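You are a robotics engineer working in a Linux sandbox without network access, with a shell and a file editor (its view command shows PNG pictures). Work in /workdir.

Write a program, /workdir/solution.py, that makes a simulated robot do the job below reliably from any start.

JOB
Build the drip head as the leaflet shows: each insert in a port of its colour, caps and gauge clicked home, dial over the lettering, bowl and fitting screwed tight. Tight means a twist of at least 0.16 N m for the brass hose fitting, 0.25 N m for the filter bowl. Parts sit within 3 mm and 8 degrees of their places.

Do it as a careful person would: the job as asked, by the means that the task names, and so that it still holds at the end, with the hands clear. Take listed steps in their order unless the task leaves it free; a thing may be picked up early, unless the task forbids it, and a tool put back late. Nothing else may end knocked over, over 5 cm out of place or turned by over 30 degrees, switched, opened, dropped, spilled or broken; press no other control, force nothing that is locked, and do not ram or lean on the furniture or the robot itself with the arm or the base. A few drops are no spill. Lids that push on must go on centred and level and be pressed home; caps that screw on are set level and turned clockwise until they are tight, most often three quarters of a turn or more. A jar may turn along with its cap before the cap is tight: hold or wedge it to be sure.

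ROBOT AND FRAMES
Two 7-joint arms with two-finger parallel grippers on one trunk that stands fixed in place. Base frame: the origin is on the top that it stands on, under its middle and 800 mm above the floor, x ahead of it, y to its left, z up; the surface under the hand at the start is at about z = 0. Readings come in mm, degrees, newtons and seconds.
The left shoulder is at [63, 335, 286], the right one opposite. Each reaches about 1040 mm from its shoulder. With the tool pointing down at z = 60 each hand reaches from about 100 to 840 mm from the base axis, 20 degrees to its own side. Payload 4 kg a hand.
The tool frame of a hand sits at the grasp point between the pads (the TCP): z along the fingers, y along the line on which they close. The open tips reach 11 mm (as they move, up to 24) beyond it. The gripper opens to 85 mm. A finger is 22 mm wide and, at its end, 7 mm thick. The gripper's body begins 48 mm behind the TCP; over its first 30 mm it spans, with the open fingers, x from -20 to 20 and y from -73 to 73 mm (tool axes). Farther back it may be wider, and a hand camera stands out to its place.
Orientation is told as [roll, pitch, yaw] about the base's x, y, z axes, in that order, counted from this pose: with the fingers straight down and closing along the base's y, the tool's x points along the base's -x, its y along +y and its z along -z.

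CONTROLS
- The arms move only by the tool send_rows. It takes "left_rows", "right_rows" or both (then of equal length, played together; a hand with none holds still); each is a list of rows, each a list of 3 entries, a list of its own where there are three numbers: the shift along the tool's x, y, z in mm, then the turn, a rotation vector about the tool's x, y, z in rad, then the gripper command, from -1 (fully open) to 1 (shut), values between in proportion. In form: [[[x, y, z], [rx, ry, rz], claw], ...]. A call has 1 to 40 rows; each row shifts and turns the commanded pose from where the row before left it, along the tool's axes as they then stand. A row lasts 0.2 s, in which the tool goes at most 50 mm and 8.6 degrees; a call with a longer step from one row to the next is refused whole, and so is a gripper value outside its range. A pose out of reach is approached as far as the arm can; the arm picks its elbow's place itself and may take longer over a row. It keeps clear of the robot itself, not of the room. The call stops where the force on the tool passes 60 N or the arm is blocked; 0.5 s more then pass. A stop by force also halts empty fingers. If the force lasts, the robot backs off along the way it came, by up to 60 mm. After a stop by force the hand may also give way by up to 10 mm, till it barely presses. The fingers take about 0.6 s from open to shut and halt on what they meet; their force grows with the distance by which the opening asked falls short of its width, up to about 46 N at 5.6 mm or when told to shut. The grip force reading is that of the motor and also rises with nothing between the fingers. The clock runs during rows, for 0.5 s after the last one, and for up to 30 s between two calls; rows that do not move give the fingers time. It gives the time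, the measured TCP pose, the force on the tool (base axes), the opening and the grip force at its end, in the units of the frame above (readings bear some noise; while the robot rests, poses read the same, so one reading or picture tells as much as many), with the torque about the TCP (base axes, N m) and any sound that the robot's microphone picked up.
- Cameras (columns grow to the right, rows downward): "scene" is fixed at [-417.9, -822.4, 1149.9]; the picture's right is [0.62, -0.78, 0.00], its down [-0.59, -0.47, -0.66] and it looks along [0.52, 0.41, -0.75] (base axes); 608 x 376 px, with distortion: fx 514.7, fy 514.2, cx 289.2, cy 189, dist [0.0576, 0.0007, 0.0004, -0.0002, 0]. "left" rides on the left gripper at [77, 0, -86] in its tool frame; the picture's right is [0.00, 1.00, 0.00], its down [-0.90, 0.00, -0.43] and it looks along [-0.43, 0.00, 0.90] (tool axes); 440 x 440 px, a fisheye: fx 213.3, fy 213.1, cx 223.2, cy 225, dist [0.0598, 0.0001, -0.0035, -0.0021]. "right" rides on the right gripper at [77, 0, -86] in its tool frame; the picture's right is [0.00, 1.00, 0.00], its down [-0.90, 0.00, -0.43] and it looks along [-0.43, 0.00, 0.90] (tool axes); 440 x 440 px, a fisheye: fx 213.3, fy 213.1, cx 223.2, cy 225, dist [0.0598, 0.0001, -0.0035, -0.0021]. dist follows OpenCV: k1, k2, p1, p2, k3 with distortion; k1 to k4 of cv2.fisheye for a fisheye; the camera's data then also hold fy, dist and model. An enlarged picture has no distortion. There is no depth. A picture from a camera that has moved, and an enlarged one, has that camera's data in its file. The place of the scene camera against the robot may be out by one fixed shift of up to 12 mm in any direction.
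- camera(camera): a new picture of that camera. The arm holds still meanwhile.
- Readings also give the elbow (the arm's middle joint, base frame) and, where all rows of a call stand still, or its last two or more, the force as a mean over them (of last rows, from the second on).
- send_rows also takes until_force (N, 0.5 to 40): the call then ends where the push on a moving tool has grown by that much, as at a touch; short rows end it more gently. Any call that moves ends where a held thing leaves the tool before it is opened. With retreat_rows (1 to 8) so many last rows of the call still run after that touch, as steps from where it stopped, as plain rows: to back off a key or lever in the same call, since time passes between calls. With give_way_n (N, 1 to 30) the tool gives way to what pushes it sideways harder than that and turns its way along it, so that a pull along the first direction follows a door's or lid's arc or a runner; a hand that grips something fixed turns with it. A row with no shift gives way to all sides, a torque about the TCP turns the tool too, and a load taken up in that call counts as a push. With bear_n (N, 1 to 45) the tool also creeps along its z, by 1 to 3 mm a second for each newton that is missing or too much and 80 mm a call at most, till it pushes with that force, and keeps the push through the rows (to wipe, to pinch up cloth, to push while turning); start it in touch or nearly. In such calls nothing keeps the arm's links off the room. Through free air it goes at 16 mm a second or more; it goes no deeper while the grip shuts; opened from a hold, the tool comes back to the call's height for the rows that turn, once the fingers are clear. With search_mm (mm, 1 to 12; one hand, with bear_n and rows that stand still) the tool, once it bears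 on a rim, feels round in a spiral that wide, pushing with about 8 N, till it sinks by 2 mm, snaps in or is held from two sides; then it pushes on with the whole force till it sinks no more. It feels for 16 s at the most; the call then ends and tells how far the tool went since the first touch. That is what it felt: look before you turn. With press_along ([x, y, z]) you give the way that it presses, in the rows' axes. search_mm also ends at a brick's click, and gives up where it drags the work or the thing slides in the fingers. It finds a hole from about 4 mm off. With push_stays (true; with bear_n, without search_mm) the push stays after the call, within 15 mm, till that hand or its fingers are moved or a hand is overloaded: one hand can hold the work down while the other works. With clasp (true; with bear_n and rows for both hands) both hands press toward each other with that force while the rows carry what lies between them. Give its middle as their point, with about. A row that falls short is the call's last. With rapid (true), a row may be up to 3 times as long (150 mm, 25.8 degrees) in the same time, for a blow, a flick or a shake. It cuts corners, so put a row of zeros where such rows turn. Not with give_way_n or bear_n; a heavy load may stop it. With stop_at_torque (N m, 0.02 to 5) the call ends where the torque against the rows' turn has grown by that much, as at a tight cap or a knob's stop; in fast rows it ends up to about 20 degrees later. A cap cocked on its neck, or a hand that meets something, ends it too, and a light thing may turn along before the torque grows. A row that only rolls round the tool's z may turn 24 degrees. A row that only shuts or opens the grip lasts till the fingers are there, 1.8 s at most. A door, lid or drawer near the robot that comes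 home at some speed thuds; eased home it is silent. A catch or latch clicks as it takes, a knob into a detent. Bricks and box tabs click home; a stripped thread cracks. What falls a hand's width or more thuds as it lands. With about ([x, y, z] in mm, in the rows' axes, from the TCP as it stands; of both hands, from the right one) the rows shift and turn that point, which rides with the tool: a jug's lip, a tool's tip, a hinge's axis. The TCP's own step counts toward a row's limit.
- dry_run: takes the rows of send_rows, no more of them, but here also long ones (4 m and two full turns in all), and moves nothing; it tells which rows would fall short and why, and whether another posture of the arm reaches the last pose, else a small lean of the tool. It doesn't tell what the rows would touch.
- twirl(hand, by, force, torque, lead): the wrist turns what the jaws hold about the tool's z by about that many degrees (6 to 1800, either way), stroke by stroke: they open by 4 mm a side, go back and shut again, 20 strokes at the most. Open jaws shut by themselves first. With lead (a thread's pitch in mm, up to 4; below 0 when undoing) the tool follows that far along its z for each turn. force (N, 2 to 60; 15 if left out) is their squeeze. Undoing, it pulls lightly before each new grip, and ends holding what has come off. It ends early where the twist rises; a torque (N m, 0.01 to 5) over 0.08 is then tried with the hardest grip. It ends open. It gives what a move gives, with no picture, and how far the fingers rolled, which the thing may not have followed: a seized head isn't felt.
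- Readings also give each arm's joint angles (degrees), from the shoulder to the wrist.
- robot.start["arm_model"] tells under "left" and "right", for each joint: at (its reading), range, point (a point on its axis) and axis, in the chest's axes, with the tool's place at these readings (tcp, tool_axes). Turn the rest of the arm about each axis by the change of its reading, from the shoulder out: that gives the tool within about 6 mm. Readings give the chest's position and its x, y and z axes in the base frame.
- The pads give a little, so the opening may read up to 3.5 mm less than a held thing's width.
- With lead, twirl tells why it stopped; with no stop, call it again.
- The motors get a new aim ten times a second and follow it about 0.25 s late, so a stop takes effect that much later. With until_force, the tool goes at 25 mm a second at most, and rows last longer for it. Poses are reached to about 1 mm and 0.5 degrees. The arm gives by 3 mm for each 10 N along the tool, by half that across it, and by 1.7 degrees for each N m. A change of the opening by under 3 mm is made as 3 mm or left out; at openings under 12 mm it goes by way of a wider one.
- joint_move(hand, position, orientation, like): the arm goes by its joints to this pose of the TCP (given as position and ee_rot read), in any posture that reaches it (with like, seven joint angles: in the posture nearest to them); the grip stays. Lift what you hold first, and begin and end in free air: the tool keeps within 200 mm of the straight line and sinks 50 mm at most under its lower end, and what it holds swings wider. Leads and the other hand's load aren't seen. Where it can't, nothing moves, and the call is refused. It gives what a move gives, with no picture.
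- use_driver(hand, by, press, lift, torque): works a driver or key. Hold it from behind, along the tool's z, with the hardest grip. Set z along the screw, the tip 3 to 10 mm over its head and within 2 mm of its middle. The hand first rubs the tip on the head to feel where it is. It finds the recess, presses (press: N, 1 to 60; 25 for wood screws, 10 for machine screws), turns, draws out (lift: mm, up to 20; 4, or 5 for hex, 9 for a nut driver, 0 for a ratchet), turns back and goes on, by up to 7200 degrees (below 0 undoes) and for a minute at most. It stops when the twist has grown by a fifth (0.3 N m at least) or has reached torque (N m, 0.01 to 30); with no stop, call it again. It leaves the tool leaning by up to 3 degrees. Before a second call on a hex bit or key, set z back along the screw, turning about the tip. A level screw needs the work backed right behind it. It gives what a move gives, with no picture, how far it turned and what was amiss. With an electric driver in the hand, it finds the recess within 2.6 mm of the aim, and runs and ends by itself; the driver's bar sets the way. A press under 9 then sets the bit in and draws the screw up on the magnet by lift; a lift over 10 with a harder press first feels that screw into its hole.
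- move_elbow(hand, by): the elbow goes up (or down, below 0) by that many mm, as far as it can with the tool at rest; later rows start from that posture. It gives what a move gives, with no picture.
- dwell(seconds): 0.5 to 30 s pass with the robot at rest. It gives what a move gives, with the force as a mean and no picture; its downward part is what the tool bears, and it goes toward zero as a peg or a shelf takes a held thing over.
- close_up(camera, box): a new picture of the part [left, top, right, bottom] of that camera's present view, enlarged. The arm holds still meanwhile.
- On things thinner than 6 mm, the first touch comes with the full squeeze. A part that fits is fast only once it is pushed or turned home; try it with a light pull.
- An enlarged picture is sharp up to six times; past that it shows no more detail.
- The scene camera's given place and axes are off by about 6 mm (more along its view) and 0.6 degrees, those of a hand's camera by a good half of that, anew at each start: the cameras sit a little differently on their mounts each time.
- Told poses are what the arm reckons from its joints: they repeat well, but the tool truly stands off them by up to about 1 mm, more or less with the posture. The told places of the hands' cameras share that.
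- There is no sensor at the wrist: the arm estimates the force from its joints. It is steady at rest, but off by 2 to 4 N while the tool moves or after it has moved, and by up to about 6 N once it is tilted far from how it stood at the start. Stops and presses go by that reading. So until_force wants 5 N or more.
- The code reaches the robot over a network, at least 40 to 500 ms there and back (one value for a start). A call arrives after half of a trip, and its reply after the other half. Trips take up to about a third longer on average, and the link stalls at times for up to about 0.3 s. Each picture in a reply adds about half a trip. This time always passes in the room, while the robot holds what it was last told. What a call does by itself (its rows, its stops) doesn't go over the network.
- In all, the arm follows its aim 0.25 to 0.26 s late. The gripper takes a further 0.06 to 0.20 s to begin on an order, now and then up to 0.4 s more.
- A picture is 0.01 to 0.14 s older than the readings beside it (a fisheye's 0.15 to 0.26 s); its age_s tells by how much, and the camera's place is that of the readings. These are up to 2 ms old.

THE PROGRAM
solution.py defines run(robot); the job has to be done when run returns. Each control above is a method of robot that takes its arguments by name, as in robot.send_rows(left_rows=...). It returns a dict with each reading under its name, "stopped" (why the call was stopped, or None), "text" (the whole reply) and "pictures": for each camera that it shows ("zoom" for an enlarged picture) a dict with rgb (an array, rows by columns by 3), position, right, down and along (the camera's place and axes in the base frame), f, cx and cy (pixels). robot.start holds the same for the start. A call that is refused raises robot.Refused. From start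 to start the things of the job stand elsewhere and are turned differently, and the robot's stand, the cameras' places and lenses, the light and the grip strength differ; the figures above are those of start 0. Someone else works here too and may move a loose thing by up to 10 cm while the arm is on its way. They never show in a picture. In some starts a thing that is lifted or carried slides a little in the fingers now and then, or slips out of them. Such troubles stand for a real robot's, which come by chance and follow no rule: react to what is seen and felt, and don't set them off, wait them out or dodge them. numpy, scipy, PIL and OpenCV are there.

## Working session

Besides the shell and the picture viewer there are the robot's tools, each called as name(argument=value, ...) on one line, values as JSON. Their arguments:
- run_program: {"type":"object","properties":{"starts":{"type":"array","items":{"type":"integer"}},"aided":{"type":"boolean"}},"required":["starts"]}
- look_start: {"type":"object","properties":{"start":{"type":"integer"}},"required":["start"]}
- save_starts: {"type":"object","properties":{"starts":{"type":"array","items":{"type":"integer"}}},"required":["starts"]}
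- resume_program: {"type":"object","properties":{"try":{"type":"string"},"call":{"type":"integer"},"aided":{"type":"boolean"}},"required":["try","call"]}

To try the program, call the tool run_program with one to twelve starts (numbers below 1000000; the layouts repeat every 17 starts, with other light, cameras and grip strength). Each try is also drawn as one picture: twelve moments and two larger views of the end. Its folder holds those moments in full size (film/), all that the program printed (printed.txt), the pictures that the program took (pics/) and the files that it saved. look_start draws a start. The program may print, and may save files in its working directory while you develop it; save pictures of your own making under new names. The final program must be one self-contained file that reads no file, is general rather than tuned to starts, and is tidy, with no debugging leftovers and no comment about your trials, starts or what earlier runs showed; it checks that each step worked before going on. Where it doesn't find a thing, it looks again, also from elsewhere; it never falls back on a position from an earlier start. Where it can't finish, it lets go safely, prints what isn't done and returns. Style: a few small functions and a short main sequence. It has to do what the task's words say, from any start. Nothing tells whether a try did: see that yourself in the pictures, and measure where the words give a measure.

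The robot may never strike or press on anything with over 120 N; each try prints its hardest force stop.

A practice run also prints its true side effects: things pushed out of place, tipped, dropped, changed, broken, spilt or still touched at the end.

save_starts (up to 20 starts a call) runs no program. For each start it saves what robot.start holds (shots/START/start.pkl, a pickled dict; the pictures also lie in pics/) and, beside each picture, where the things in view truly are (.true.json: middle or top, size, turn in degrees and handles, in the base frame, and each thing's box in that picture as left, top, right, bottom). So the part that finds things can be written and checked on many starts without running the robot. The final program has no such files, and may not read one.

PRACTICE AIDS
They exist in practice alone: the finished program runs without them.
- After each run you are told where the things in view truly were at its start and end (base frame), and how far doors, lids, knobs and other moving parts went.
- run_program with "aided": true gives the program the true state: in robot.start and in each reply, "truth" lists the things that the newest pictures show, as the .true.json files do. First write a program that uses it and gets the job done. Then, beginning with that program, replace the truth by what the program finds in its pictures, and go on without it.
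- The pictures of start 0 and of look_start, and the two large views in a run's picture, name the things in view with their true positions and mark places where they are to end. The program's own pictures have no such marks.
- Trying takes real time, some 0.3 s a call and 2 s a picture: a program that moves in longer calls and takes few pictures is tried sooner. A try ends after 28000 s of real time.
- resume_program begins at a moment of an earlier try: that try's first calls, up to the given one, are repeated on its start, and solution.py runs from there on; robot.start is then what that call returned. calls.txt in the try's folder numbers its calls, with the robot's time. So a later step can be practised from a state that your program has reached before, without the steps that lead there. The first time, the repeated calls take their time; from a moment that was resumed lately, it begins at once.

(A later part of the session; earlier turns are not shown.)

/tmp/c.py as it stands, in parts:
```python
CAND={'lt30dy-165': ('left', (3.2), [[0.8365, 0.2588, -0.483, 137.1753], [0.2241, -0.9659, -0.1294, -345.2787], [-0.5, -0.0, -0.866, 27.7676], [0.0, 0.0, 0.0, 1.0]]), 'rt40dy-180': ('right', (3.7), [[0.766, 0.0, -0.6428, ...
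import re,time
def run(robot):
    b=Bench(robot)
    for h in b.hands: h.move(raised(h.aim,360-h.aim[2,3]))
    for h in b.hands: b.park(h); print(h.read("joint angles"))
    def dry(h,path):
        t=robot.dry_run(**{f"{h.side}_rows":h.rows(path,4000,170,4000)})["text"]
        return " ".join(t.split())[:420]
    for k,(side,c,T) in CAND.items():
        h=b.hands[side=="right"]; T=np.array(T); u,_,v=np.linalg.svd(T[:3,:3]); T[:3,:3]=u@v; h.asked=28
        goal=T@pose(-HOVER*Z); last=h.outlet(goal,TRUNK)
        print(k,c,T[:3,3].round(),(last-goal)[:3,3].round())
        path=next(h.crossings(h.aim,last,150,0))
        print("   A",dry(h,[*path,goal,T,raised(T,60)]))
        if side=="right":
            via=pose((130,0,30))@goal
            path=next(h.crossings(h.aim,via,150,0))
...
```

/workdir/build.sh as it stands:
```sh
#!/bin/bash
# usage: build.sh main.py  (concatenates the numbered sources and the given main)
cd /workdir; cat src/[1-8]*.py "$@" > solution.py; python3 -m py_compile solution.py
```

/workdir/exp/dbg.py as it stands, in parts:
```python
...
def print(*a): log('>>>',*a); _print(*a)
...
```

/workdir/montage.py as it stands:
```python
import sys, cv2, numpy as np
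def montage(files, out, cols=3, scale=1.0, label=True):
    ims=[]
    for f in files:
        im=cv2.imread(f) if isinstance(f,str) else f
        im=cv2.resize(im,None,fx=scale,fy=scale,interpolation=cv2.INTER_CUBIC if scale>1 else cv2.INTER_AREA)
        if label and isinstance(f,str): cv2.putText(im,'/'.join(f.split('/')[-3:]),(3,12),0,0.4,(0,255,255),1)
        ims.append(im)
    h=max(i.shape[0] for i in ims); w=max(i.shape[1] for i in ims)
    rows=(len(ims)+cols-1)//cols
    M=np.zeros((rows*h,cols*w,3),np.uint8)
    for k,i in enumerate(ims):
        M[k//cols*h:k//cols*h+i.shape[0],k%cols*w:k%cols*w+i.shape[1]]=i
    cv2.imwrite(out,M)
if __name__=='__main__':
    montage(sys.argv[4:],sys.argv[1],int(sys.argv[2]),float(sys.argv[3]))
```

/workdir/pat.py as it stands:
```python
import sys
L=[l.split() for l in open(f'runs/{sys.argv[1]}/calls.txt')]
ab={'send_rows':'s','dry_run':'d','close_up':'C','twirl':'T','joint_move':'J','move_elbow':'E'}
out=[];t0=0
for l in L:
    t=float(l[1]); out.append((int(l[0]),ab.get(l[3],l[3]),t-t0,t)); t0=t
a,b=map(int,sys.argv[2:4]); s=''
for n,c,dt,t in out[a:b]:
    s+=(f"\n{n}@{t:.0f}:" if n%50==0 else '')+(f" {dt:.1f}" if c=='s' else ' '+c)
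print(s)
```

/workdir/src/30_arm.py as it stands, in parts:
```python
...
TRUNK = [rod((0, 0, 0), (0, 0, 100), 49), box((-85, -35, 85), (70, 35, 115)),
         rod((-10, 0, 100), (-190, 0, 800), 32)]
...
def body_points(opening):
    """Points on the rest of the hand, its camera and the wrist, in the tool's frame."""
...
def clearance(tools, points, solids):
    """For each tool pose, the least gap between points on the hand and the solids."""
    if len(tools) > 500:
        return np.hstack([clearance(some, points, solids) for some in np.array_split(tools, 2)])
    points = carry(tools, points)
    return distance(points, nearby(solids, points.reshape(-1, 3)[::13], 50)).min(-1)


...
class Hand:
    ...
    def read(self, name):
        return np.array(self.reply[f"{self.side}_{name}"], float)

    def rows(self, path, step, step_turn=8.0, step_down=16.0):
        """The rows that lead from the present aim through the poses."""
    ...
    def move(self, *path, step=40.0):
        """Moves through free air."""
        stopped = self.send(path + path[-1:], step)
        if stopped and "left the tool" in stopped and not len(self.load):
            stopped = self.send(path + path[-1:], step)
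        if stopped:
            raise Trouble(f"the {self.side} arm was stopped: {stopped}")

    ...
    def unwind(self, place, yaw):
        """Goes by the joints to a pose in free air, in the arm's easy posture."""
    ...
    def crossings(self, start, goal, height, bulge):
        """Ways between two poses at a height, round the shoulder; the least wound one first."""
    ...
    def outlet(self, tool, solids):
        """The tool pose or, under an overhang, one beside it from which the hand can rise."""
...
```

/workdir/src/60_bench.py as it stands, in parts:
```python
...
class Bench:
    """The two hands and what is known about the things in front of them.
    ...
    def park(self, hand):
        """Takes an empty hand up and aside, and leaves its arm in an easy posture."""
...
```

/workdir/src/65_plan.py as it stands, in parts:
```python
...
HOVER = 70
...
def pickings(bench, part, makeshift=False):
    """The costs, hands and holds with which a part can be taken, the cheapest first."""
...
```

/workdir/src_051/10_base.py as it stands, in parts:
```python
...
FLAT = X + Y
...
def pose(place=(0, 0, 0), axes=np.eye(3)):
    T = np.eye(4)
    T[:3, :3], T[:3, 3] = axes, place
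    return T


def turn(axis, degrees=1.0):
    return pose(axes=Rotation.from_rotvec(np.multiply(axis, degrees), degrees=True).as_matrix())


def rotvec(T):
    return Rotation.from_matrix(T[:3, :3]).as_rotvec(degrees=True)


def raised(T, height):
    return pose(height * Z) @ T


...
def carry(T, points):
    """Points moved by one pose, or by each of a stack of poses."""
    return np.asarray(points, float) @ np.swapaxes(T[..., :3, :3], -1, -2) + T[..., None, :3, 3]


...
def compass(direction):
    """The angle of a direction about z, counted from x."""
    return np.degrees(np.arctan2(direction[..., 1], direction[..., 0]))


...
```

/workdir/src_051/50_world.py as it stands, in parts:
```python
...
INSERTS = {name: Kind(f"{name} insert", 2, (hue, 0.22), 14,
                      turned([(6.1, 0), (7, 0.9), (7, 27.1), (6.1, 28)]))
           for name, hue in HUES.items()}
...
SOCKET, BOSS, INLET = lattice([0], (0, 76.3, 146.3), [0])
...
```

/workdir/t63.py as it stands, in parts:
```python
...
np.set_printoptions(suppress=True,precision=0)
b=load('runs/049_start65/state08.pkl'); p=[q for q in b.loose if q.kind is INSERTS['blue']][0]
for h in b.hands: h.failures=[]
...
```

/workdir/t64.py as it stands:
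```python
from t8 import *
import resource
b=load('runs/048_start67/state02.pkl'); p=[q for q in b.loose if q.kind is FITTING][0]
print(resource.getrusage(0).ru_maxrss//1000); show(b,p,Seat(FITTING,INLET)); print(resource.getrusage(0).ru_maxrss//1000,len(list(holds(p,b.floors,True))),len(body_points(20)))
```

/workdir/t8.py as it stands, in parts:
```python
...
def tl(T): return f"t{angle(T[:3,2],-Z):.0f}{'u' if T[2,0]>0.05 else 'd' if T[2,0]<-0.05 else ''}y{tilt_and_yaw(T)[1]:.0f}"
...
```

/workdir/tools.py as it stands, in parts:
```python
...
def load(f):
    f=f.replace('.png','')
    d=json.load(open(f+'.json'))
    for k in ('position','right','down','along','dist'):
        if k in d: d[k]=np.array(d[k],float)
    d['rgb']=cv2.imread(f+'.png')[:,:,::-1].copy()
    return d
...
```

```bash
cd /workdir; wc -l runs/053_start116/calls.txt; ls runs/053_start116; ls runs/053_start116/pics | wc -l; awk '{print $4}' runs/053_start116/calls.txt | uniq -c | awk '{n+=$1; if($2=="dry_run" && $1>15) print n-$1, $1}' | head -40 | tr '\n' ';'; echo; sed -n 1000,1003p runs/053_start116/calls.txt | cut -c1-300; cat exp/dbg.py
```

```text
8552 runs/053_start116/calls.txt
calls.txt
film
film.png
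pics
printed.txt
solution.py
1024
298 41;341 63;756 41;800 709;1556 811;2405 119;2532 687;3259 32;3299 751;4310 22;4344 715;5319 28;5350 18;5370 36;5414 856;6534 38;6573 18;6598 899;7775 70;7847 45;7893 659;
1000 1627.5 s dry_run
1001 1627.7 s dry_run
1002 1628.1 s dry_run
1003 1628.3 s dry_run


# ---- development tracing
import pickle, time, sys
np.set_printoptions(suppress=True, precision=1, linewidth=200)
NAMES={'red flow insert':'red insert','green flow insert':'green insert','blue flow insert':'blue insert','inlet strainer':'strainer','orange seal':'seal','filter screen':'screen','barbed cap':'cap','brass hose fitting':'fitting','filter bowl':'bowl','pressure gauge':'gauge'}
KINDS = [SEAL, STRAINER, SCREEN, FITTING, BOWL, *INSERTS.values(), CAP, GAUGE]
G=dict(n=0,calls=0,pics=0,t0=time.time(),truth=[],clock=0,views=[])
def log(*a):
    with open('log.txt','a') as f: _print(f"[{G['calls']} {G['clock']:.0f}s {time.time()-G['t0']:.0f}r]",*a,file=f)
import builtins
_print=builtins.print
def print(*a): log('>>>',*a); _print(*a)
class Pk(pickle.Pickler):
    def persistent_id(s,o): return ('k',o.name) if isinstance(o,Kind) else ('r',0) if isinstance(o,Spy) else ('c',o.__name__) if isinstance(o,type) and o.__name__ in ('Bench','Hand','Part','Seat') else None
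class Un(pickle.Unpickler):
    def persistent_load(s,p): return [k for k in KINDS if k.name==p[1]][0] if p[0]=='k' else G['robot'] if p[0]=='r' else globals()[p[1]]
def save(b): Pk(open(f"state{G.get('step',0):02d}.pkl",'wb')).dump((G['calls'],G.get('step',0),G['colours'],b.__dict__))
def terr(kind,T):
    c=carry(T,[kind.height/2*Z])[0]
    L=[(np.linalg.norm(c-t['centre']),t) for t in G['truth'] if NAMES.get(t['name'])==kind.name]
    if not L: return ''
    d,t=min(L,key=lambda x:x[0]); return f"err {c-t['centre']} tilt {t.get('tilt')}"
def shot(tag,view,items,scr=[]):
    im=np.round(view.tone**2-4)[:,:,::-1].astype(np.uint8).copy()
    for shape,T,col in items:
        for u in view.pixels(view.trace(shape,T,2.0,scr)[0]): cv2.circle(im,(int(round(u[0])),int(round(u[1]))),0,col,-1)
    G['n']+=1; cv2.putText(im,f"{G['n']} {tag}",(3,14),0,0.5,(0,255,255),1); cv2.imwrite(f"d{G['n']:03d}.jpg",im,[1,92]); return f"#{G['n']}"
def tl(T): return f"t{angle(T[:3,2],-Z):.0f}{'u' if T[2,0]>0.05 else 'd' if T[2,0]<-0.05 else ''}y{tilt_and_yaw(T)[1]:.0f}"
def wrap(owner,name):
    def deco(f):
        orig=getattr(owner,name) if owner else globals()[name]
        g=lambda *a,**k: f(orig,*a,**k)
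        setattr(owner,name,g) if owner else globals().__setitem__(name,g)
    return deco
class Spy:
    def __init__(s,r): s.r=r; s.start=r.start; s.Refused=r.Refused; G['truth']=r.start.get('truth',[])
    def __getattr__(s,n):
        def f(**k):
            r=getattr(s.r,n)(**k); G['calls']+=1
            for t in r.get('truth') or []:
                if t['name'] in ('filter bowl','brass hose fitting') or t['name'].endswith('insert') and t['centre'][2]>55:
                    was=G.setdefault('was',{}); key=min([q for q in was if q[0]==t['name'] and np.linalg.norm(np.subtract(q[1],t['centre']))<24],key=lambda q:np.linalg.norm(np.subtract(q[1],t['centre'])),default=None)
                    far=all(np.linalg.norm(np.subtract(r[x],t['centre']))>45 for x in r if x.endswith('_position'))
                    if key and far and np.linalg.norm(np.subtract(key[1],t['centre']))>2.5: log('    MOVED',t['name'],np.subtract(t['centre'],key[1]),n,[r[x] for x in r if x.endswith(('_position','_elbow','ee_rot'))]); del was[key]; key=None
                    if not key and far: was[t['name'],tuple(t['centre'])]=1
            G['truth']=r.get('truth') or G['truth']; G['clock']=r.get('clock',G['clock'])
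            if n=='joint_move': log('    unwind',k['hand'],r['stopped'])
            if n=='twirl' or 'bear_n' in k: log('   ',n,r['stopped'],{a:b for a,b in r.items() if not a.startswith(('left','right','chest','clock','text','pictures','truth','stopped'))},[r[x] for x in r if x.endswith('_position') and (k.get('hand','?') in x or x[:-9]+'_rows' in k)],r['right_force'])
            elif r.get('heard') or r.get('stopped') and 'changed by' not in r['stopped']: log('    !',r.get('heard'),r.get('stopped'))
            if n=='send_rows' and 'short' in r['text']: log('    short:',[l[:200] for l in r['text'].split('\n') if 'short' in l])
            if n=='dry_run' and 'fall short' in r['text']: G['dry']=G.get('dry',0)+1; G['why']=r['text']
            return r
        return f
def swv(h):
    w,e=forearm(h.side,h.pose); s=SHOULDERS[h.side]; o=unit(w-s); a=h.read('elbow')-s; c=e-s; a=a-o*(a@o); c=c-o*(c@o)
    return angle(a,c)*np.sign(np.cross(c,a)@o), e[2]-h.read('elbow')[2], w[2]
@wrap(Hand,'raise_elbow')
def _(o,h):
    a=swv(h); n=G['calls']; p=h.pose; o(h); open('elbow.txt','a').write(f"{n} {h.side} {sys._getframe(2).f_lineno} {a[0]:.0f} {a[1]:.0f} {a[2]:.0f} {swv(h)[0]:.0f}\n")
    if G['calls']>n: log(f"    elbow {h.side} swivel {a[0]:.0f} sunk {a[1]:.0f} wrist z {a[2]:.0f} -> {swv(h)[0]:.0f} sunk {swv(h)[1]:.0f} tool moved {norm((h.pose-p)[:3,3]):.1f}",h.reply['stopped'])
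@wrap(Hand,'grip')
def _(o,h,w):
    was=h.asked; r=o(h,w)
    if w<was-3: log(f"  grip {was:.0f}>{w:.0f} read {r:.1f} force {h.read('grasp_force')}")
    return r
@wrap(Hand,'outlet')
def _(o,h,T,s):
    r=o(h,T,s)
    if not np.allclose(r,T) and G.get('out')!=T.tobytes(): G['out']=T.tobytes(); log('    outlet',T[:3,3],(r-T)[:2,3])
    return r
@wrap(Hand,'look')
def _(o,h,p):
    G['view']=o(h,p); return G['view']
@wrap(None,'find_sprayer')
def _(o,views,place):
    r=o(views,place); F=r and r[3][0]
    log('sprayer',len(views),r and (F[:3,3]-place,rotvec(F)[2]),*[shot('sprayer',v,[(Shape(*[turned([(26,0),(26,105)],frame=pose((0,y,0))) for y in (-17,17)],turned([(8,44),(8,58)],frame=pose(212*Z)@turn(X,90))),F@pose(-95*Z),(0,0,255))] if r else []) for v in views[:2]]); return r
@wrap(Bench,'detect')
def _(o,b,views,*a):
    old=list(b.loose); o(b,views,*a)
    for p in b.loose:
        if p not in old: log('  found',p.kind.name,p.centre,'|' if p.stands else '_',f'{p.score:.2f}',terr(p.kind,p.pose))
    if len(views)<=4:
        for v in views: shot('search',v,[(p.kind.shape,p.pose,(0,0,255)) for p in b.loose])
@wrap(None,'reach_for')
def _(o,b,part,moves):
    G['dry']=0
    m=o(b,part,moves)
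    if not m: log('  noway',len(moves),G['dry'],moves[0].purpose,moves[0].hand.side,tl(part.pose@moves[0].hold.tool),G.get('why','')[:130] if G['dry'] else ''); return m
    log(f"{part.kind.name} {part.centre} {m.purpose} {m.hand.side} cost {m.cost:.1f} (#{moves.index(m)}, dry {G['dry']}) {tl(part.pose@m.hold.tool)} > {tl(m.goals[0]@m.hold.tool)} w{m.hold.width} r{m.hold.room}"); return m
@wrap(None,'fit_loose')
def _(o,*a):
    G['seen']=o(*a); return G['seen']
@wrap(None,'inspect')
def _(o,b,h,part,views):
    old=part.corners(0); e='?'; n=len(views)
    try: e=o(b,h,part,views); return e
    finally: log(f"  inspect {e} n{len(views)} {G['seen'].score:.2f} moved {np.linalg.norm(G['seen'].corners(0)-old,axis=1).max():.1f}",terr(part.kind,G['seen'].pose),*[shot('inspect',v,[(part.kind.shape,G['seen'].pose,(0,0,255))]) for v in (views[n:] or views)[::2]])
@wrap(None,'fit_held')
def _(o,kind,T,view):
    p=o(kind,T,view); h=view.hand.pose; c=[kind.middle*Z]
    log(f"  held {p.score:.2f} slid {(carry(p.pose,c)-carry(T,c))[0]@h[:3,:3]} rot {rotvec(p.pose@np.linalg.inv(T))@h[:3,:3]} op {view.hand.read('opening')}",terr(kind,p.pose),shot('held',view,[(kind.shape,p.pose,(0,0,255))])); return p
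@wrap(Bench,'refit')
def _(o,b,views,place,*a,**k):
    old=b.manifold; sc=[]; om=match
    globals()['match']=lambda *a:(sc.append(om(*a)),G.__setitem__('sh',a))[0] or sc[-1]
    try: r=o(b,views,place,*a,**k)
    finally: globals()['match']=om
    log(f"  refit {r} {np.round(np.array(sc)*100)} by {(carry(b.manifold,[place])-carry(old,[place]))[0][:2]} at {carry(b.manifold,[place])[0][:2]} yaw {rotvec(b.manifold)[2]:.2f}",views and shot('refit',views[-1],[(G['sh'][0],b.manifold,(0,255,255))],G['sh'][3])); return r
@wrap(Hand,'feel')
def _(o,h,shift,*a):
    p=h.pose[:3,3]; r=o(h,shift,*a); log(f"  feel {r} went {(h.pose[:3,3]-p)@unit(shift):.1f}/{np.linalg.norm(shift):.0f} side {h.pose[:3,3]-p-unit(shift)*((h.pose[:3,3]-p)@unit(shift))} F {h.read('force')}"); return r
@wrap(None,'is_seated')
def _(o,b,seat,views):
    sc=[]; ol=likeness
    globals()['likeness']=lambda *a:(sc.append(ol(*a)),sc[-1])[1]
    r=o(b,seat,views); globals()['likeness']=ol
    T=b.manifold@seat.pose; log('  seated',r,len(views),np.round(np.array(sc)*100),f'z{seat.pose[2,3]:.1f} a{angle(seat.pose[:3,2],Z):.0f}' if seat.kind is SEAL else '',terr(seat.kind,T),shot('seated',views[0],[(seat.kind.shape,T,(0,0,255))])); return r
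@wrap(None,'bear_down')
def _(o,*a):
    tr=[]; os=Hand.send
    def send(h,*a,**k):
        r=os(h,*a,**k)
        if k.get('touching'): tr.append(f"{h.pose[2,3]-tip_reach(h.asked):.1f}:{h.read('force')[2]:.0f}"); G['F']=h.read('force'); G['tl']=h.side+tl(h.pose)
        return r
    Hand.send=send
    try: return o(*a)
    finally: Hand.send=os; b,seat=G['seat']; log('  press',G.get('tl'),' '.join(tr),G.get('F'),terr(seat.kind,b.manifold@pose(seat.place+seat.home*Z)))
@wrap(None,'screw')
def _(o,b,seat,**a):
    r=o(b,seat,**a); log('  screw',r,terr(seat.kind,b.manifold@pose(seat.place+seat.home*Z))); return r
@wrap(None,'stand_over')
def _(o,b,hands,seat,*a,**k):
    G['dry']=0; G['seat']=b,seat; h,T=o(b,hands,seat,*a,**k); log('  over',seat.kind.name,h.side,tl(T),'dry',G['dry']); return h,T
@wrap(None,'port_colours')
def _(o,*a):
    if not RESUME: G['colours']=o(*a); log(G['colours'])
    return G['colours']
@wrap(None,'fit')
def _(o,b,kind,place,*a,**k):
    if G.get('step',0)==0 and not RESUME: save(b); log('SAVED 0')
    G['step']=G.get('step',0)+1
    if G['step'] in ONLY or not ONLY and G['step']>G.get('skip',0):
        o(b,kind,place,*a,**k); save(b); log('DONE',G['step'],kind.name)
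@wrap(None,'run')
def _(o,robot):
    G['robot']=Spy(robot)
    if RESUME:
        G['calls'],G['skip'],G['colours'],d=Un(open(RESUME,'rb')).load(); d.setdefault('sprayer',[]); [h.__dict__.setdefault('camera',h.__dict__.get('eye')) for h in d['hands']]; survey=Bench.survey; [p.__dict__.setdefault('stops',[]) for p in d['loose']]
        Bench.__init__=lambda b,r: b.__dict__.update(d)
        Bench.find_manifold=Bench.find_sprayer=Bench.calibrate=Bench.lay_out=lambda *a: None
        Bench.survey=lambda b: survey(b) if G.get('step') else None
    try: o(G['robot'])
    finally: log('end')
DROP=globals().get('DROP',0)
if DROP:
    @wrap(Hand,'move')
    def _(o,h,*path,step=40.0):
        rng=G.setdefault('rng',np.random.default_rng(int(abs(h.robot.start['right_position'][1])*10+abs(h.robot.start['left_position'][0])*10)+SEED))
        if len(h.load) and not G.get('back') and len(path)>1 and rng.random()<DROP*(0.3 if len(path)==2 else 0.7):
            rows=h.rows(path,step)[:38]; rows=rows[:rng.integers(1,len(rows)+1)]; c=rows[0][2]
            rows[-1][2]=max(c-0.4,-1); h.robot.send_rows(**{h.side+'_rows':rows+[[[0,0,0],[0,0,0],max(c-0.4,-1)]]})
            h.note(h.robot.send_rows(**{h.side+'_rows':[[[0,0,0],[0,0,0],c]]})); h.aim=h.pose
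            log('  DROP at',h.pose[:3,3]); raise Trouble('test drop')
        return o(h,*path,step=step)
    @wrap(None,'put_back')
    def _(o,b):
        G['back']=True
        try: return o(b)
        finally: G['back']=False
    @wrap(None,'fit')
    def _(o,b,*a,**k):
        try: o(b,*a,**k)
        except Trouble as t: print('FAILED',t); put_back(b); lift_off(b.hands[1]); b.part=b.move=None
@wrap(Bench,'search')
def _(o,b,part):
    place=part.centre; o(b,part); part in b.loose and log('  kept',part.score); ms=[k for k in KINDS if b.missing(k)]
    for k in ms:
        log('  STILL MISSING',k.name,'near',place,[(t['centre'],t.get('tilt')) for t in G['truth'] if NAMES.get(t['name'])==k.name and not any(np.linalg.norm(carry(T,[k.height/2*Z])[0]-t['centre'])<15 for T in [p.pose for p in b.loose if p.kind is k]+[b.manifold@p.pose for p in b.fitted if p.kind is k])])
        if G.get('colours'): Pk(open(f"miss{G['calls']:04d}.pkl",'wb')).dump((G['calls'],G.get('step',0),G['colours'],b.__dict__))
@wrap(Hand,'look')
def _(o,h,p):
    r=o(h,p); open('sides.txt','a').write(f"{G['calls']} {h.side} {h.read('opening')}\n"); return r

@wrap(None,'bring')
def _(o,b,m,part,h):
    G['dry']=0; G['why']=''; g=None
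    try: g=o(b,m,part,h); return g
    finally:
        k=[i for i,x in enumerate(m.goals) if g is not None and np.allclose(x,g)]
        if k!=[0]:
            log('  bring',k,'of',len(m.goals),'dry',G['dry'],G['why'][:200].replace('\n',' '))
            if g is None and G.get('colours'): Pk(open(f"bring{G['calls']:04d}.pkl",'wb')).dump((G['calls'],G.get('step',0),G['colours'],{**b.__dict__,'move':dict(m.__dict__,hold=m.hold.__dict__)}))

@wrap(None,'withdraw')
def _(o,b):
    o(b); G['truth']=[]; b.surround(b.manifold[:3,3],[(45,300,110,210)])
    for seat in b.fitted:
        T=b.manifold@seat.pose; c=carry(T,[seat.kind.height/2*Z])[0]; L=[t for t in G['truth'] if NAMES.get(t['name'])==seat.kind.name]
        t=min(L,key=lambda t:norm(c-t['centre']),default=None)
        if not t or norm(c-t['centre'])>2.5 or seat.kind is GAUGE: log('FINAL',seat.kind.name,t and (c-t['centre'],t.get('tilt'),t.get('yaw')))
    o(b)
```

```bash
cd /workdir; python3 pat.py 053_start116 730 805 | sed 's/\( d\)\{4,\}/ d*/g'; python3 pat.py 053_start116 1505 1560| sed 's/\( d\)\{4,\}/ d*/g'; python3 pat.py 053_start116 2360 2535| sed 's/\( d\)\{4,\}/ d*/g'; python3 - <<'E'
import glob,json,numpy as np
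np.set_printoptions(suppress=True,precision=0)
fs=sorted(glob.glob('runs/053_start116/pics/*.json')); print(fs[:3],fs[-2:])
L=[l.split() for l in open('runs/053_start116/calls.txt')]; C=[int(l[0]) for l in L if l[3]=='close_up']; print(len(C),len(fs))
z=[f for f in fs if 'zoom' in f]
for c,f in zip(C,z):
    if 690<c<1560 or 2360<c<2540:
        d=json.load(open(f)); p=np.array(d['position']); a=np.array(d['along']); print(c,f[-16:],p,p-a*(p[2]-15)/a[2])
E
```

```text
 2.1 1.2 1.2 2.0 1.4 2.2 C d 3.4 d C 1.6 1.2 1.2 3.3 1.4 1.7 d 4.0
750@1514: C 2.6 1.1 2.0 1.3 2.2 C d* 5.5 E
800@1555: J d*
 d* 7.8 C d 5.0 C d 5.0 C d 4.9 E C d 8.8 1.8 d 8.8 C d 5.0 C d 5.0 C d 5.0 C d 4.0 C 2.7 1.2 1.0 1.0 1.0 0.9 1.9 d 5.0 d
1550@1935: 9.4 1.4 1.4 d d 8.8 1.7 d*
 d* 7.1 C d 5.0 C d 5.0 E C d 5.0 C d 8.9 1.8 d 9.0 C d 5.0 C d 5.0 C d 5.0 C d 4.0 C 2.7 1.1
2400@2332: 1.0 0.9 1.0 1.8 d 5.0 d*
2450@2362: d*
2500@2377: d* 9.5 1.4 E 1.4 d d 8.8 1.8 d d d
['runs/053_start116/pics/000_left.json', 'runs/053_start116/pics/000_right.json', 'runs/053_start116/pics/000_scene.json'] ['runs/053_start116/pics/809_zoom.json', 'runs/053_start116/pics/815_zoom.json']
509 512
702 s/4223_zoom.json [319. 414. 417.] [320. 222.  15.]
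709 s/4224_zoom.json [319. 414. 417.] [320. 222.  15.]
714 s/4225_zoom.json [319. 414. 417.] [320. 222.  15.]
720 s/4230_zoom.json [ 181. -436.  365.] [ 136. -597.   15.]
730 s/4233_zoom.json [ 235. -531.  364.] [  73. -485.   15.]
737 s/4236_zoom.json [ 139. -584.  365.] [ 185. -424.   15.]
741 s/4239_zoom.json [  86. -489.  365.] [ 247. -535.   15.]
750 s/4245_zoom.json [ 200. -128.  367.] [ 107. -265.   15.]
756 s/4249_zoom.json [ 220. -235.  367.] [  83. -140.   15.]
1511 s/4252_zoom.json [ 114. -255.  367.] [ 208. -118.   15.]
1514 s/4256_zoom.json [  94. -148.  367.] [ 233. -242.   15.]
1517 s/4260_zoom.json [194.  36. 367.] [ 111. -111.   15.]
1521 s/4263_zoom.json [222. -70. 367.] [77. 14. 15.]
1527 s/4266_zoom.json [118. -98. 366.] [202.  47.  15.]
1530 s/4269_zoom.json [ 89.   7. 366.] [235. -76.  15.]
1533 s/4277_zoom.json [ 89.  87. 365.] [229. 179.  15.]
1536 s/4283_zoom.json [116. 194. 362.] [207.  54.  15.]
1539 s/4290_zoom.json [223. 171. 366.] [80. 79. 15.]
2369 s/4297_zoom.json [200.  66. 365.] [112. 205.  15.]
2372 s/4303_zoom.json [ 324. -435.  367.] [ 359. -600.   15.]
2376 s/4306_zoom.json [ 414. -494.  367.] [ 252. -530.   15.]
2379 s/4310_zoom.json [ 356. -585.  367.] [ 321. -422.   15.]
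2385 s/4313_zoom.json [ 264. -526.  367.] [ 430. -492.   15.]
2388 s/4317_zoom.json [ 289. -292.  368.] [ 400. -419.   15.]
2391 s/4320_zoom.json [ 397. -299.  367.] [ 271. -412.   15.]
2394 s/4323_zoom.json [ 389. -408.  368.] [ 281. -282.   15.]
2397 s/4326_zoom.json [ 281. -400.  366.] [ 409. -291.   15.]
```

View /workdir/runs/053_start116/film.png

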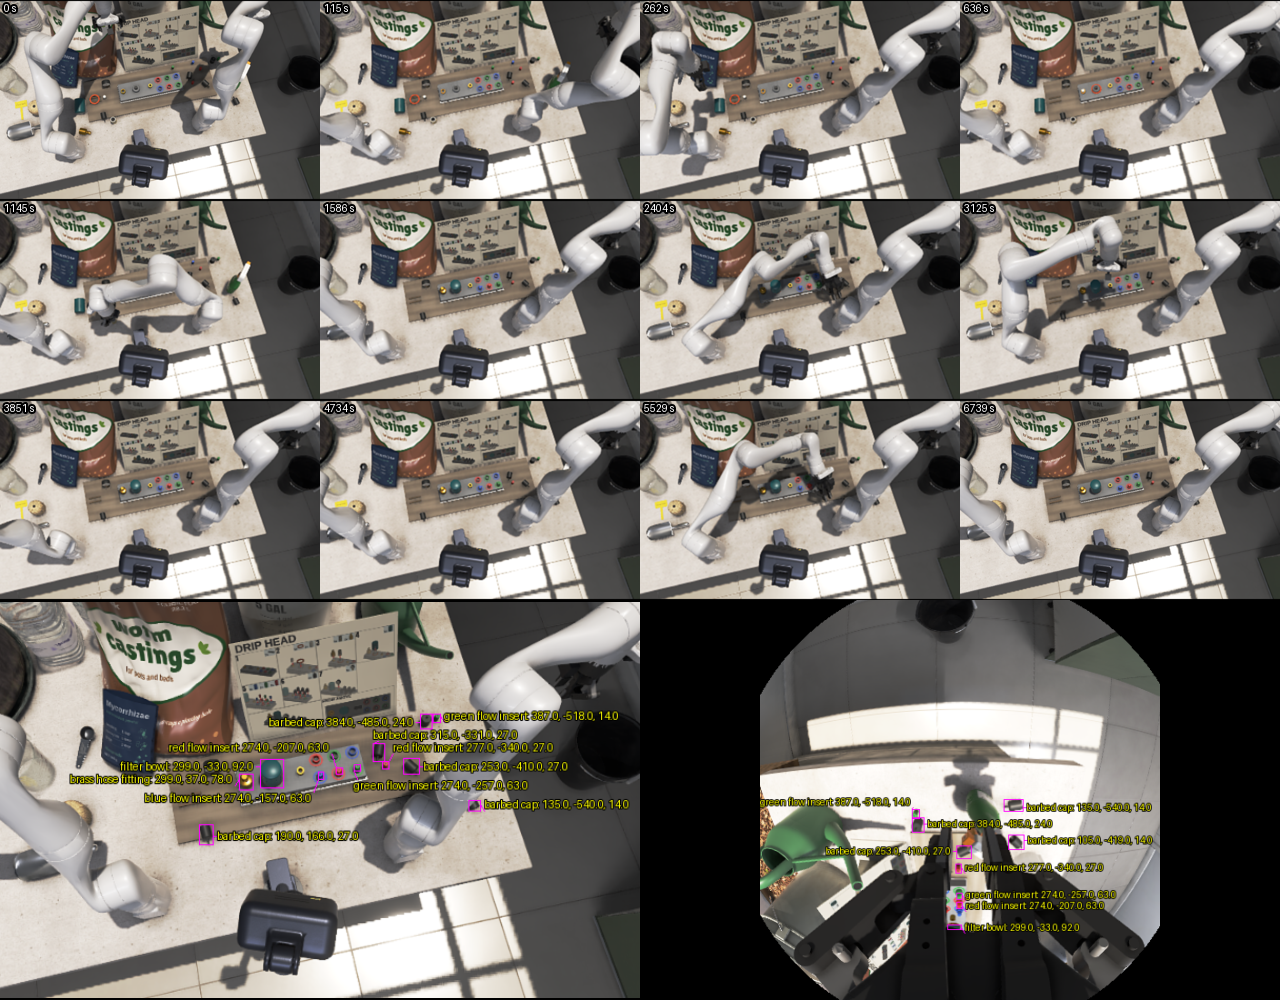

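```bash
cd /workdir; cat > t65.py <<'E'
from t8 import *
b=load('runs/049_start65/state08.pkl'); p=[q for q in b.loose if q.kind is INSERTS['blue']][0]
mid=carry(p.pose,[p.kind.height/2*Z])[0]; print(mid,compass(p.pose[:3,2]),b.manifold[:3,3],rotvec(b.manifold)[2],carry(b.manifold,[INLET,BOSS]))
sh=pose((np.array([129,-346,0])-mid)*FLAT)@pose(mid)@turn(Z,-rotvec(b.manifold)[2])@pose(-mid)
for q in b.loose: q.pose=sh@q.pose
for h in b.hands: h.failures=[]
seen={}
for c,h,hold in pickings(b,p):
    T=p.pose@hold.tool; k=h.side[0]+tl(T)
    if k not in seen and len(seen)<40: seen[k]=(h.side,round(c,1),T.round(4).tolist())
print(len(seen))
open('/tmp/c.py','w').write('CAND='+repr(seen).replace('np.float64','')+'''
import re,time
def run(robot):
    b=Bench(robot)
    for h in b.hands: h.move(raised(h.aim,360-h.aim[2,3]))
    for h in b.hands: b.park(h)
    h.unwind([260,-676,370],90); print(h.read("joint angles"))
    def dry(h,path):
        t=robot.dry_run(**{f"{h.side}_rows":h.rows(path,4000,170,4000)})["text"]
        return re.sub("(left|right) hand would fall short: |the arm would | and 0.0 degrees|every row is |; it does.*|es the last pose from here|the robot's ",""," ".join(t.split()))[:150]
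    for k,(side,c,T) in CAND.items():
        h=b.hands[side=="right"]; T=np.array(T); u,_,v=np.linalg.svd(T[:3,:3]); T[:3,:3]=u@v; h.asked=28
        goal=T@pose(-HOVER*Z); last=h.outlet(goal,TRUNK)
        path=next(h.crossings(h.aim,last,150,0))
        print(k,c,T[:3,3].round(),clearance(np.array([T,raised(T,60)]),body_points(28),TRUNK).round(),dry(h,[*path,goal,T,raised(T,20),raised(T,60)]))
''')
E
./build.sh; python3 t65.py && python3 t64.py && ./build.sh /tmp/c.py
```

```text
[ 130.42335702 -347.08784264   13.9993864 ] -93.84048133346369 [ 2.98509930e+02 -1.08550603e+02 -2.00829785e-02] 0.5450769626206172 [[ 2.97118142e+02  3.77427752e+01 -1.25060698e-03]
 [ 2.97784069e+02 -3.22540566e+01 -1.02613111e-02]]
22
94
fitting [82.  0. 17.] _ 140 15.4s ['lay right 13.4 hold1.9 t20uy3>t20uy150 [ 220. -118.]']
137 17492 187
```

run_program(starts=[116])

```text
start 116: the program ran to its end; ended at 27 s after 30 calls; force stops 0; side effects: none; picture: runs/055_start116/film.png
truly, at the start (base frame, mm): red flow insert middle [276.0, -340.0, 27.0], turned -27.0 degrees; green flow insert middle [386.0, -255.0, 27.0], turned 23.0 degrees; blue flow insert middle [391.0, -371.0, 27.0], turned 26.0 degrees; blue flow insert middle [129.0, -346.0, 14.0], turned 131.0 degrees; red flow insert middle [346.0, -402.0, 27.0], turned 77.0 degrees; green flow insert middle [387.0, -518.0, 14.0], turned -138.0 degrees; inlet strainer middle [297.0, 140.0, 27.0], turned -65.0 degrees; orange seal middle [298.0, 195.0, 24.0], turned -90.0 degrees; filter screen middle [163.0, 116.0, 25.0], turned -5.0 degrees; barbed cap middle [191.0, 163.0, 27.0], turned 92.0 degrees; barbed cap middle [252.0, -410.0, 27.0], turned -60.0 degrees; barbed cap middle [384.0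, -485.0, 24.0], turned -92.0 degrees; barbed cap middle [315.0, -331.0, 27.0], turned 66.0 degrees; barbed cap middle [105.0, -419.0, 14.0], turned 135.0 degrees; barbed cap middle [135.0, -540.0, 14.0], turned 10.0 degrees; brass hose fitting middle [136.0, 270.0, 17.0], turned 156.0 degrees
truly, at the end (base frame, mm): red flow insert middle [276.0, -340.0, 27.0], turned -27.0 degrees; green flow insert middle [386.0, -255.0, 27.0], turned 23.0 degrees; blue flow insert middle [391.0, -371.0, 27.0], turned 26.0 degrees; red flow insert middle [346.0, -402.0, 27.0], turned 77.0 degrees; green flow insert middle [387.0, -518.0, 14.0], turned -138.0 degrees; inlet strainer middle [297.0, 140.0, 27.0], turned -65.0 degrees; orange seal middle [298.0, 195.0, 24.0], turned -90.0 degrees; filter screen middle [163.0, 116.0, 25.0], turned -5.0 degrees; barbed cap middle [191.0, 163.0, 27.0], turned 92.0 degrees; barbed cap middle [252.0, -410.0, 27.0], turned -60.0 degrees; barbed cap middle [384.0, -485.0, 24.0], turned -92.0 degrees; barbed cap middle [315.0, -331.0, 27.0], turned 66.0 degrees; barbed cap middle [105.0, -419.0, 14.0], turned 135.0 degrees; barbed cap middle [135.0, -540.0, 14.0], turned 10.0 degrees; brass hose fitting middle [136.0, 270.0, 17.0], turned 156.0 degrees; filter bowl middle [276.0, 277.0, 27.0], turned -97.0 degrees
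[-57.9  11.8   2.9  81.4  -0.5  87.  -29.1]
rt40dy164 3.8 [ 138. -348.   29.] [33. 33.] in reach
rt40dy179 4.0 [ 138. -346.   34.] [30. 30.] in reach
lt30dy-166 4.1 [ 136. -344.   28.] [18. 18.] row 14, 15 (row 14: meet body; short by 11.0 mm; no clear posture reach)
rt40dy149 5.1 [ 137. -351.   34.] [29. 29.] in reach
rt40dy-166 6.0 [ 138. -344.   29.] [24. 24.] in reach
lt40dy-166 6.2 [ 138. -344.   29.] [24. 24.] in reach
lt60uy14 6.4 [ 141. -343.   26.] [35. 35.] in reach
lt50uy14 6.8 [ 139. -343.   25.] [30. 28.] in reach
lt40uy14 7.5 [ 138. -344.   27.] [14.  2.] in reach
rt50uy14 7.7 [ 139. -343.   25.] [30. 28.] in reach
rt40uy14 8.7 [ 138. -344.   27.] [14.  2.] in reach
rt40dy134 24.6 [ 135. -352.   29.] [21. 21.] row 14, 15 (row 14: meet body; short by 19.0 mm; no clear posture reach
rt50dy134 24.8 [ 137. -354.   32.] [27. 27.] row 13, 14, 15 (row 13: meet body; short by 4.0 mm; no clear posture reach
rt40uy-46 27.6 [ 135. -352.   27.] [13.  1.] row 14, 15 (row 14: meet body; short by 18.0 mm; no clear posture reach
rt50uy-46 27.7 [ 137. -354.   32.] [27. 23.] row 13, 14, 15 (row 13: meet body; short by 4.0 mm; no clear posture reach
lt30dy-151 28.8 [ 135. -343.   28.] [6. 6.] row 13, 14, 15 (row 13: meet body; short by 26.0 mm; no clear posture reach)
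lt50uy29 31.0 [ 138. -341.   32.] [20. 20.] row 13, 14, 15 (row 13: meet body; short by 13.0 mm; no clear posture reach)
lt40uy29 31.7 [ 137. -342.   27.] [11. -2.] row 13, 14, 15 (row 13: meet body; short by 17.0 mm; no clear posture reach)
lt60uy44 32.0 [ 138. -338.   35.] [13. 13.] row 13, 14, 15 (row 13: meet body; short by 23.0 mm; no clear posture reach
rt50uy29 32.4 [ 138. -341.   32.] [20. 20.] row 13, 14, 15 (row 13: meet body; short by 10.0 mm; no clear posture reach
rt40uy29 32.9 [ 137. -342.   27.] [11. -2.] row 13, 14, 15 (row 13: meet body; short by 15.0 mm; no clear posture reach
rt60uy44 33.3 [ 138. -338.   35.] [13. 13.] row 13, 14, 15 (row 13: meet body; short by 22.0 mm; no clear posture reach
```

```bash
cd /workdir; cat runs/055_start116/printed.txt
```

```text
[-57.9  11.8   2.9  81.4  -0.5  87.  -29.1]
rt40dy164 3.8 [ 138. -348.   29.] [33. 33.] in reach
rt40dy179 4.0 [ 138. -346.   34.] [30. 30.] in reach
lt30dy-166 4.1 [ 136. -344.   28.] [18. 18.] row 14, 15 (row 14: meet body; short by 11.0 mm; no clear posture reach)
rt40dy149 5.1 [ 137. -351.   34.] [29. 29.] in reach
rt40dy-166 6.0 [ 138. -344.   29.] [24. 24.] in reach
lt40dy-166 6.2 [ 138. -344.   29.] [24. 24.] in reach
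lt60uy14 6.4 [ 141. -343.   26.] [35. 35.] in reach
lt50uy14 6.8 [ 139. -343.   25.] [30. 28.] in reach
lt40uy14 7.5 [ 138. -344.   27.] [14.  2.] in reach
rt50uy14 7.7 [ 139. -343.   25.] [30. 28.] in reach
rt40uy14 8.7 [ 138. -344.   27.] [14.  2.] in reach
rt40dy134 24.6 [ 135. -352.   29.] [21. 21.] row 14, 15 (row 14: meet body; short by 19.0 mm; no clear posture reach
rt50dy134 24.8 [ 137. -354.   32.] [27. 27.] row 13, 14, 15 (row 13: meet body; short by 4.0 mm; no clear posture reach
rt40uy-46 27.6 [ 135. -352.   27.] [13.  1.] row 14, 15 (row 14: meet body; short by 18.0 mm; no clear posture reach
rt50uy-46 27.7 [ 137. -354.   32.] [27. 23.] row 13, 14, 15 (row 13: meet body; short by 4.0 mm; no clear posture reach
lt30dy-151 28.8 [ 135. -343.   28.] [6. 6.] row 13, 14, 15 (row 13: meet body; short by 26.0 mm; no clear posture reach)
lt50uy29 31.0 [ 138. -341.   32.] [20. 20.] row 13, 14, 15 (row 13: meet body; short by 13.0 mm; no clear posture reach)
lt40uy29 31.7 [ 137. -342.   27.] [11. -2.] row 13, 14, 15 (row 13: meet body; short by 17.0 mm; no clear posture reach)
lt60uy44 32.0 [ 138. -338.   35.] [13. 13.] row 13, 14, 15 (row 13: meet body; short by 23.0 mm; no clear posture reach
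rt50uy29 32.4 [ 138. -341.   32.] [20. 20.] row 13, 14, 15 (row 13: meet body; short by 10.0 mm; no clear posture reach
rt40uy29 32.9 [ 137. -342.   27.] [11. -2.] row 13, 14, 15 (row 13: meet body; short by 15.0 mm; no clear posture reach
rt60uy44 33.3 [ 138. -338.   35.] [13. 13.] row 13, 14, 15 (row 13: meet body; short by 22.0 mm; no clear posture reach
```

```bash
cd /workdir; ./build.sh; cat offl.py | head -30; python3 - <<'E'
import glob,json,numpy as np,os
np.set_printoptions(suppress=True,precision=0)
z=sorted(glob.glob('runs/053_start116/pics/*zoom.json'),key=lambda f:int(os.path.basename(f).split('_')[0]))
for f in z:
    c=int(os.path.basename(f).split('_')[0])
    if 745<c<1560 or 2385<c<2540 or 3240<c<3300:
        d=json.load(open(f)); p=np.array(d['position']); a=np.array(d['along']); print(c,p,p-a*(p[2]-15)/a[2])
E
```

```text
import pickle,glob,sys,numpy as np,cv2,types
from montage import montage
def lib():
    g={}
    exec(compile(''.join(open(f).read() for f in sorted(glob.glob('/workdir/'+__import__('os').environ.get('SRC','src')+'/[1-8]*.py'))),'lib','exec'),g)
    return g
def data(s):
    return pickle.load(open(sorted(glob.glob(f'/workdir/runs/*_start{s}/data.pkl'))[-1],'rb'))
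class FakeHand:
    def __init__(s,side): s.side=side; s.mount=np.eye(4)
    def read(s,n): return s.opening
def views(d,View):
    H={s:FakeHand(s) for s in ('left','right')}; out=[]
    for v in d['views']:
        h=H[v['side']]; h.pose=v['pose']; h.opening=v['opening']
        w=View(v['pic'],h); w.tag=v['tag']; w.tool=v['pose']; w.truth=v['truth']; out.append(w)
    return H,out
def draw(view,items,scale=1,img=None):
    im=cv2.resize(view.rgb[:,:,::-1].astype(np.uint8),None,fx=scale,fy=scale,interpolation=cv2.INTER_CUBIC) if img is None else img
    for shape,T,col in items:
        p,n=view.trace(shape,T,2.0/scale,[])
        for u in view.pixels(p): cv2.circle(im,(int(round((u[0]+.5)*scale-.5)),int(round((u[1]+.5)*scale-.5))),0,col,-1)
    return im
def calibrated(s,View):
    d=data(s); H,V=views(d,View)
    if 'mounts' in d: m,M=d['mounts'],d['M']
    else: m,M=pickle.load(open('/workdir/calib.pkl','rb'))[s]
    for k in H: H[k].mount=m[k]
    return d,H,[v for v in V if v.tag=='survey'],M
_lib=lib
759 [ 433. -256.  222.] [ 376. -256.   15.]
767 [ 244. -308.  223.] [ 272. -259.   15.]
772 [ 252. -296.  259.] [ 285. -239.   15.]
778 [ 346. -356.  223.] [ 345. -413.   15.]
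788 [ 274. -265.  223.] [ 274. -208.   15.]
795 [ 275. -253.  261.] [ 274. -188.   15.]
799 [ 325. -410.  210.] [ 404. -363.   15.]
809 [ 274. -235.  211.] [ 275. -141.   15.]
815 [ 275. -232.  249.] [ 275. -124.   15.]
2435 [320. -36. 388.] [ 270. -207.   15.]
2438 [ 372. -131.  388.] [203. -82.  15.]
2442 [ 277. -184.  388.] [327. -14.  15.]
2445 [225. -89. 388.] [ 397. -138.   15.]
2452 [ 257. -219.  295.] [ 371. -286.   15.]
2455 [ 361. -190.  293.] [ 295. -307.   15.]
2458 [ 390. -296.  296.] [ 273. -230.   15.]
2461 [ 284. -324.  296.] [ 350. -208.   15.]
2464 [ 286. -324.  226.] [ 336. -237.   15.]
3291 [319. -36. 389.] [ 270. -209.   15.]
3294 [ 371. -132.  386.] [202. -80.  15.]
3297 [ 276. -184.  386.] [326. -13.  15.]
```

```bash
cd /workdir; grep -l "pics" *.py; f=$(grep -l "pics" *.py | xargs ls -t | head -1); cat $f; sed -n '/^class View/,/def pixels/p' src/40_sight.py; sed -n '/^def fit_mount/,/^def /p;/^def candidates/,/^def /p;/^def fit_loose/,/^def /p;/^def fit_resting/,/^def /p' src/55_find.py; ls runs/053_start116/pics | grep json | sort -n | head -50 | tr '\n' ' '
```

```text
lay.py
t16.py
t19.py
t32.py
zs.py
zv.py
from t31 import *
import json
def truth(s):
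    T={}
    for f in glob.glob(f'shots/{s}/pics/*.true.json'):
        j=json.load(open(f)); j=j if isinstance(j,list) else j.get('things',j)
        for t in j:
            if 'centre' in t: T[tuple(t['centre'])]=t['name']
    return T
NAMES={'red flow insert':'red insert','green flow insert':'green insert','blue flow insert':'blue insert','inlet strainer':'strainer','orange seal':'seal','filter screen':'screen','barbed cap':'cap','brass hose fitting':'fitting','filter bowl':'bowl','pressure gauge':'gauge'}
def audit(s):
    run=f'042_start{s}'; b=early(run,False); vs=survey(run,b); b.detect(vs,b.origin[:3,3],560,0.25); T=truth(s); out=[]
    for p in b.loose:
        c=carry(p.pose,[p.kind.height/2*Z])[0]; d=min([norm(c-t) for t,n in T.items() if NAMES.get(n)==p.kind.name],default=-1)
        if d>4 or d<0 or p.kind is STRAINER or p.score<0.5: out.append(f"{p.kind.name}{'|' if p.stands else '_'}{c.round().astype(int)} {p.score:.2f} d{d:.0f}")
    print(s,len(b.loose),'; '.join(out),flush=True); return b,vs
if __name__=='__main__':
    for s in sys.argv[1:]: audit(int(s))
class View:
    """An enlarged picture of a hand's camera."""

    def __init__(self, picture, hand):
        self.hand, self.told = hand, camera_pose(picture)
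        self.focal, self.centre = picture["f"], np.array([picture["cx"], picture["cy"]])
        self.size = np.array(picture["rgb"].shape[1::-1])
        self.soft = cv2.GaussianBlur(np.uint8(picture["rgb"]), (0, 0), 1.5)
        window = int(45 * self.scale(self.target(20)))
        self.light = ndimage.maximum_filter(self.soft.max(-1), window).clip(1)
        self.tone = np.sqrt(np.float32(picture["rgb"]) + 4)
        self.fingers = placed(hand.pose, finger_solids(hand.read("opening")))

    @property
    def camera(self):
        return self.told @ self.hand.mount

    @property
    def eye(self):
        return self.camera[:3, 3]

    def rays(self, vectors):
        lens = np.array([[self.focal, 0, self.centre[0]], [0, self.focal, self.centre[1]], Z])
        return vectors @ (self.camera[:3, :3] @ lens.T)

    def pixels(self, points):
def fit_mount(hand, views, manifold):
    """Corrects a camera's mount so that its views agree about the manifold's pose; gives that.

    All points of a view share the error of the arm's pose, so that each view counts only once.
    """
    def adopt(guess):
        hand.mount = nudge(np.eye(4), guess[:6])
        return manifold @ pose((*guess[6:8], 0)) @ turn(Z, guess[8])

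    def misses(guess):
        T = adopt(guess)
        gaps = [(view.pixels(carry(T, points)) - pixels).ravel() / scale / 0.4
                for view, points, pixels, scale in seen]
        gaps = [gap / np.sqrt(len(gap) / 2 * np.hypot(1, gap / 2)) for gap in gaps]
        return np.concatenate(gaps + [guess[:6] / (4, 4, 8, 0.3, 0.3, 0.2)])

    guess = np.zeros(9)
    for reach, slack in ((12, 4), (2, 1), (0, 0.5)):
        seen = list(sightings(views, adopt(guess), reach, slack))
        if len(seen) < 4:
            raise Trouble(f"the {hand.side} camera does not make out the manifold")
        guess = optimize.least_squares(misses, guess).x
    return adopt(guess)


def port_colours(manifold, views):
def fit_resting(kind, T, views, screens, reach):
    """A part near that pose, fitted as one that rests on something level."""
    part = Part(kind, T)
    turns = [0] if part.stands and kind is not GAUGE else range(-12, 13, 4)
    tries = pivoted(T, pose(part.centre), Z, turns)
    T = shifted(kind.shape, tries, views, patch(reach, 1), screens)
    lean = 0.02 if part.stands else 1.0
    T = refine(kind.shape, T, views, pose(Part(kind, T).centre), (3, 3, 0.2, lean, lean, 5),
               screens, (2, 1.2, 0.8, 0.6))
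    return scored(kind, T, views, screens)


def fit_leaning(part, views, screens):
def fit_loose(kind, T, views, screens, reach, margin):
    """A loose part near that pose, whichever way it points or leans."""
    seen = fit_pointing(fit_resting(kind, T, views, screens, reach), views, screens, reach, margin)
    doubtful = 0.15 < seen.score < (0.75 if kind is SEAL else 0 if seen.stands else 0.6)
    if doubtful and np.ptp([view.told for view in views], axis=0).max() > 50:
        leaning = fit_leaning(seen, views, screens)
        if kind is SEAL or not leaning.stands:
            spin = turn(Z, compass(leaning.pose[:3, 2]) - compass(seen.pose[:3, 2]))
            level = pose(leaning.centre * FLAT) @ spin @ pose(-seen.centre * FLAT) @ seen.pose
            seen = max(seen, fit_resting(kind, level, views, screens, 4), key=lambda p: p.score)
            seen = leaning if leaning.score > seen.score + 0.08 else seen
            seen = fit_pointing(seen, views, screens, reach, margin)
    return seen


def fit_held(kind, T, view):
def candidates(kind, rests, spots, views, screens):
    """The likeliest places of a kind of part among the spots, each fitted to the views."""
    tint = tinted(kind, spots, views) if kind.colour != GREY else np.ones(len(spots))
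    spots, tint = spots[tint > 0.2], tint[tint > 0.2]
    scores, which = scan(kind.shape, rests, spots, views, screens, kind.step / 2)
    for i in peaks(spots, scores * np.minimum(0.2 + tint, 1), 2 * kind.count + 5, kind.radius + 4):
        near = [view for view in views if view.shows(spots[i] + 25 * Z)]
        sights = np.concatenate([np.linspace(spots[i], view.eye, 12) for view in near])
        T = pose(spots[i]) @ rests[which[i]]
        yield fit_loose(kind, T, near, nearby(screens, sights, 70), 5, 0)
000_left.json 000_right.json 000_scene.json 010_zoom.json 011_zoom.json 014_zoom.json 015_zoom.json 019_zoom.json 020_zoom.json 026_zoom.json 030_zoom.json 034_zoom.json 038_zoom.json 043_zoom.json 047_zoom.json 052_zoom.json 056_zoom.json 060_zoom.json 065_zoom.json 075_zoom.json 080_zoom.json 085_zoom.json 088_zoom.json 092_zoom.json 095_zoom.json 105_zoom.json 106_zoom.json 110_zoom.json 111_zoom.json 114_zoom.json 115_zoom.json 118_zoom.json 119_zoom.json 123_zoom.json 124_zoom.json 127_zoom.json 128_zoom.json 134_zoom.json 135_zoom.json 139_zoom.json 140_zoom.json 143_zoom.json 144_zoom.json 147_zoom.json 148_zoom.json 153_zoom.json 162_zoom.json 166_zoom.json 170_zoom.json 173_zoom.json 
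```

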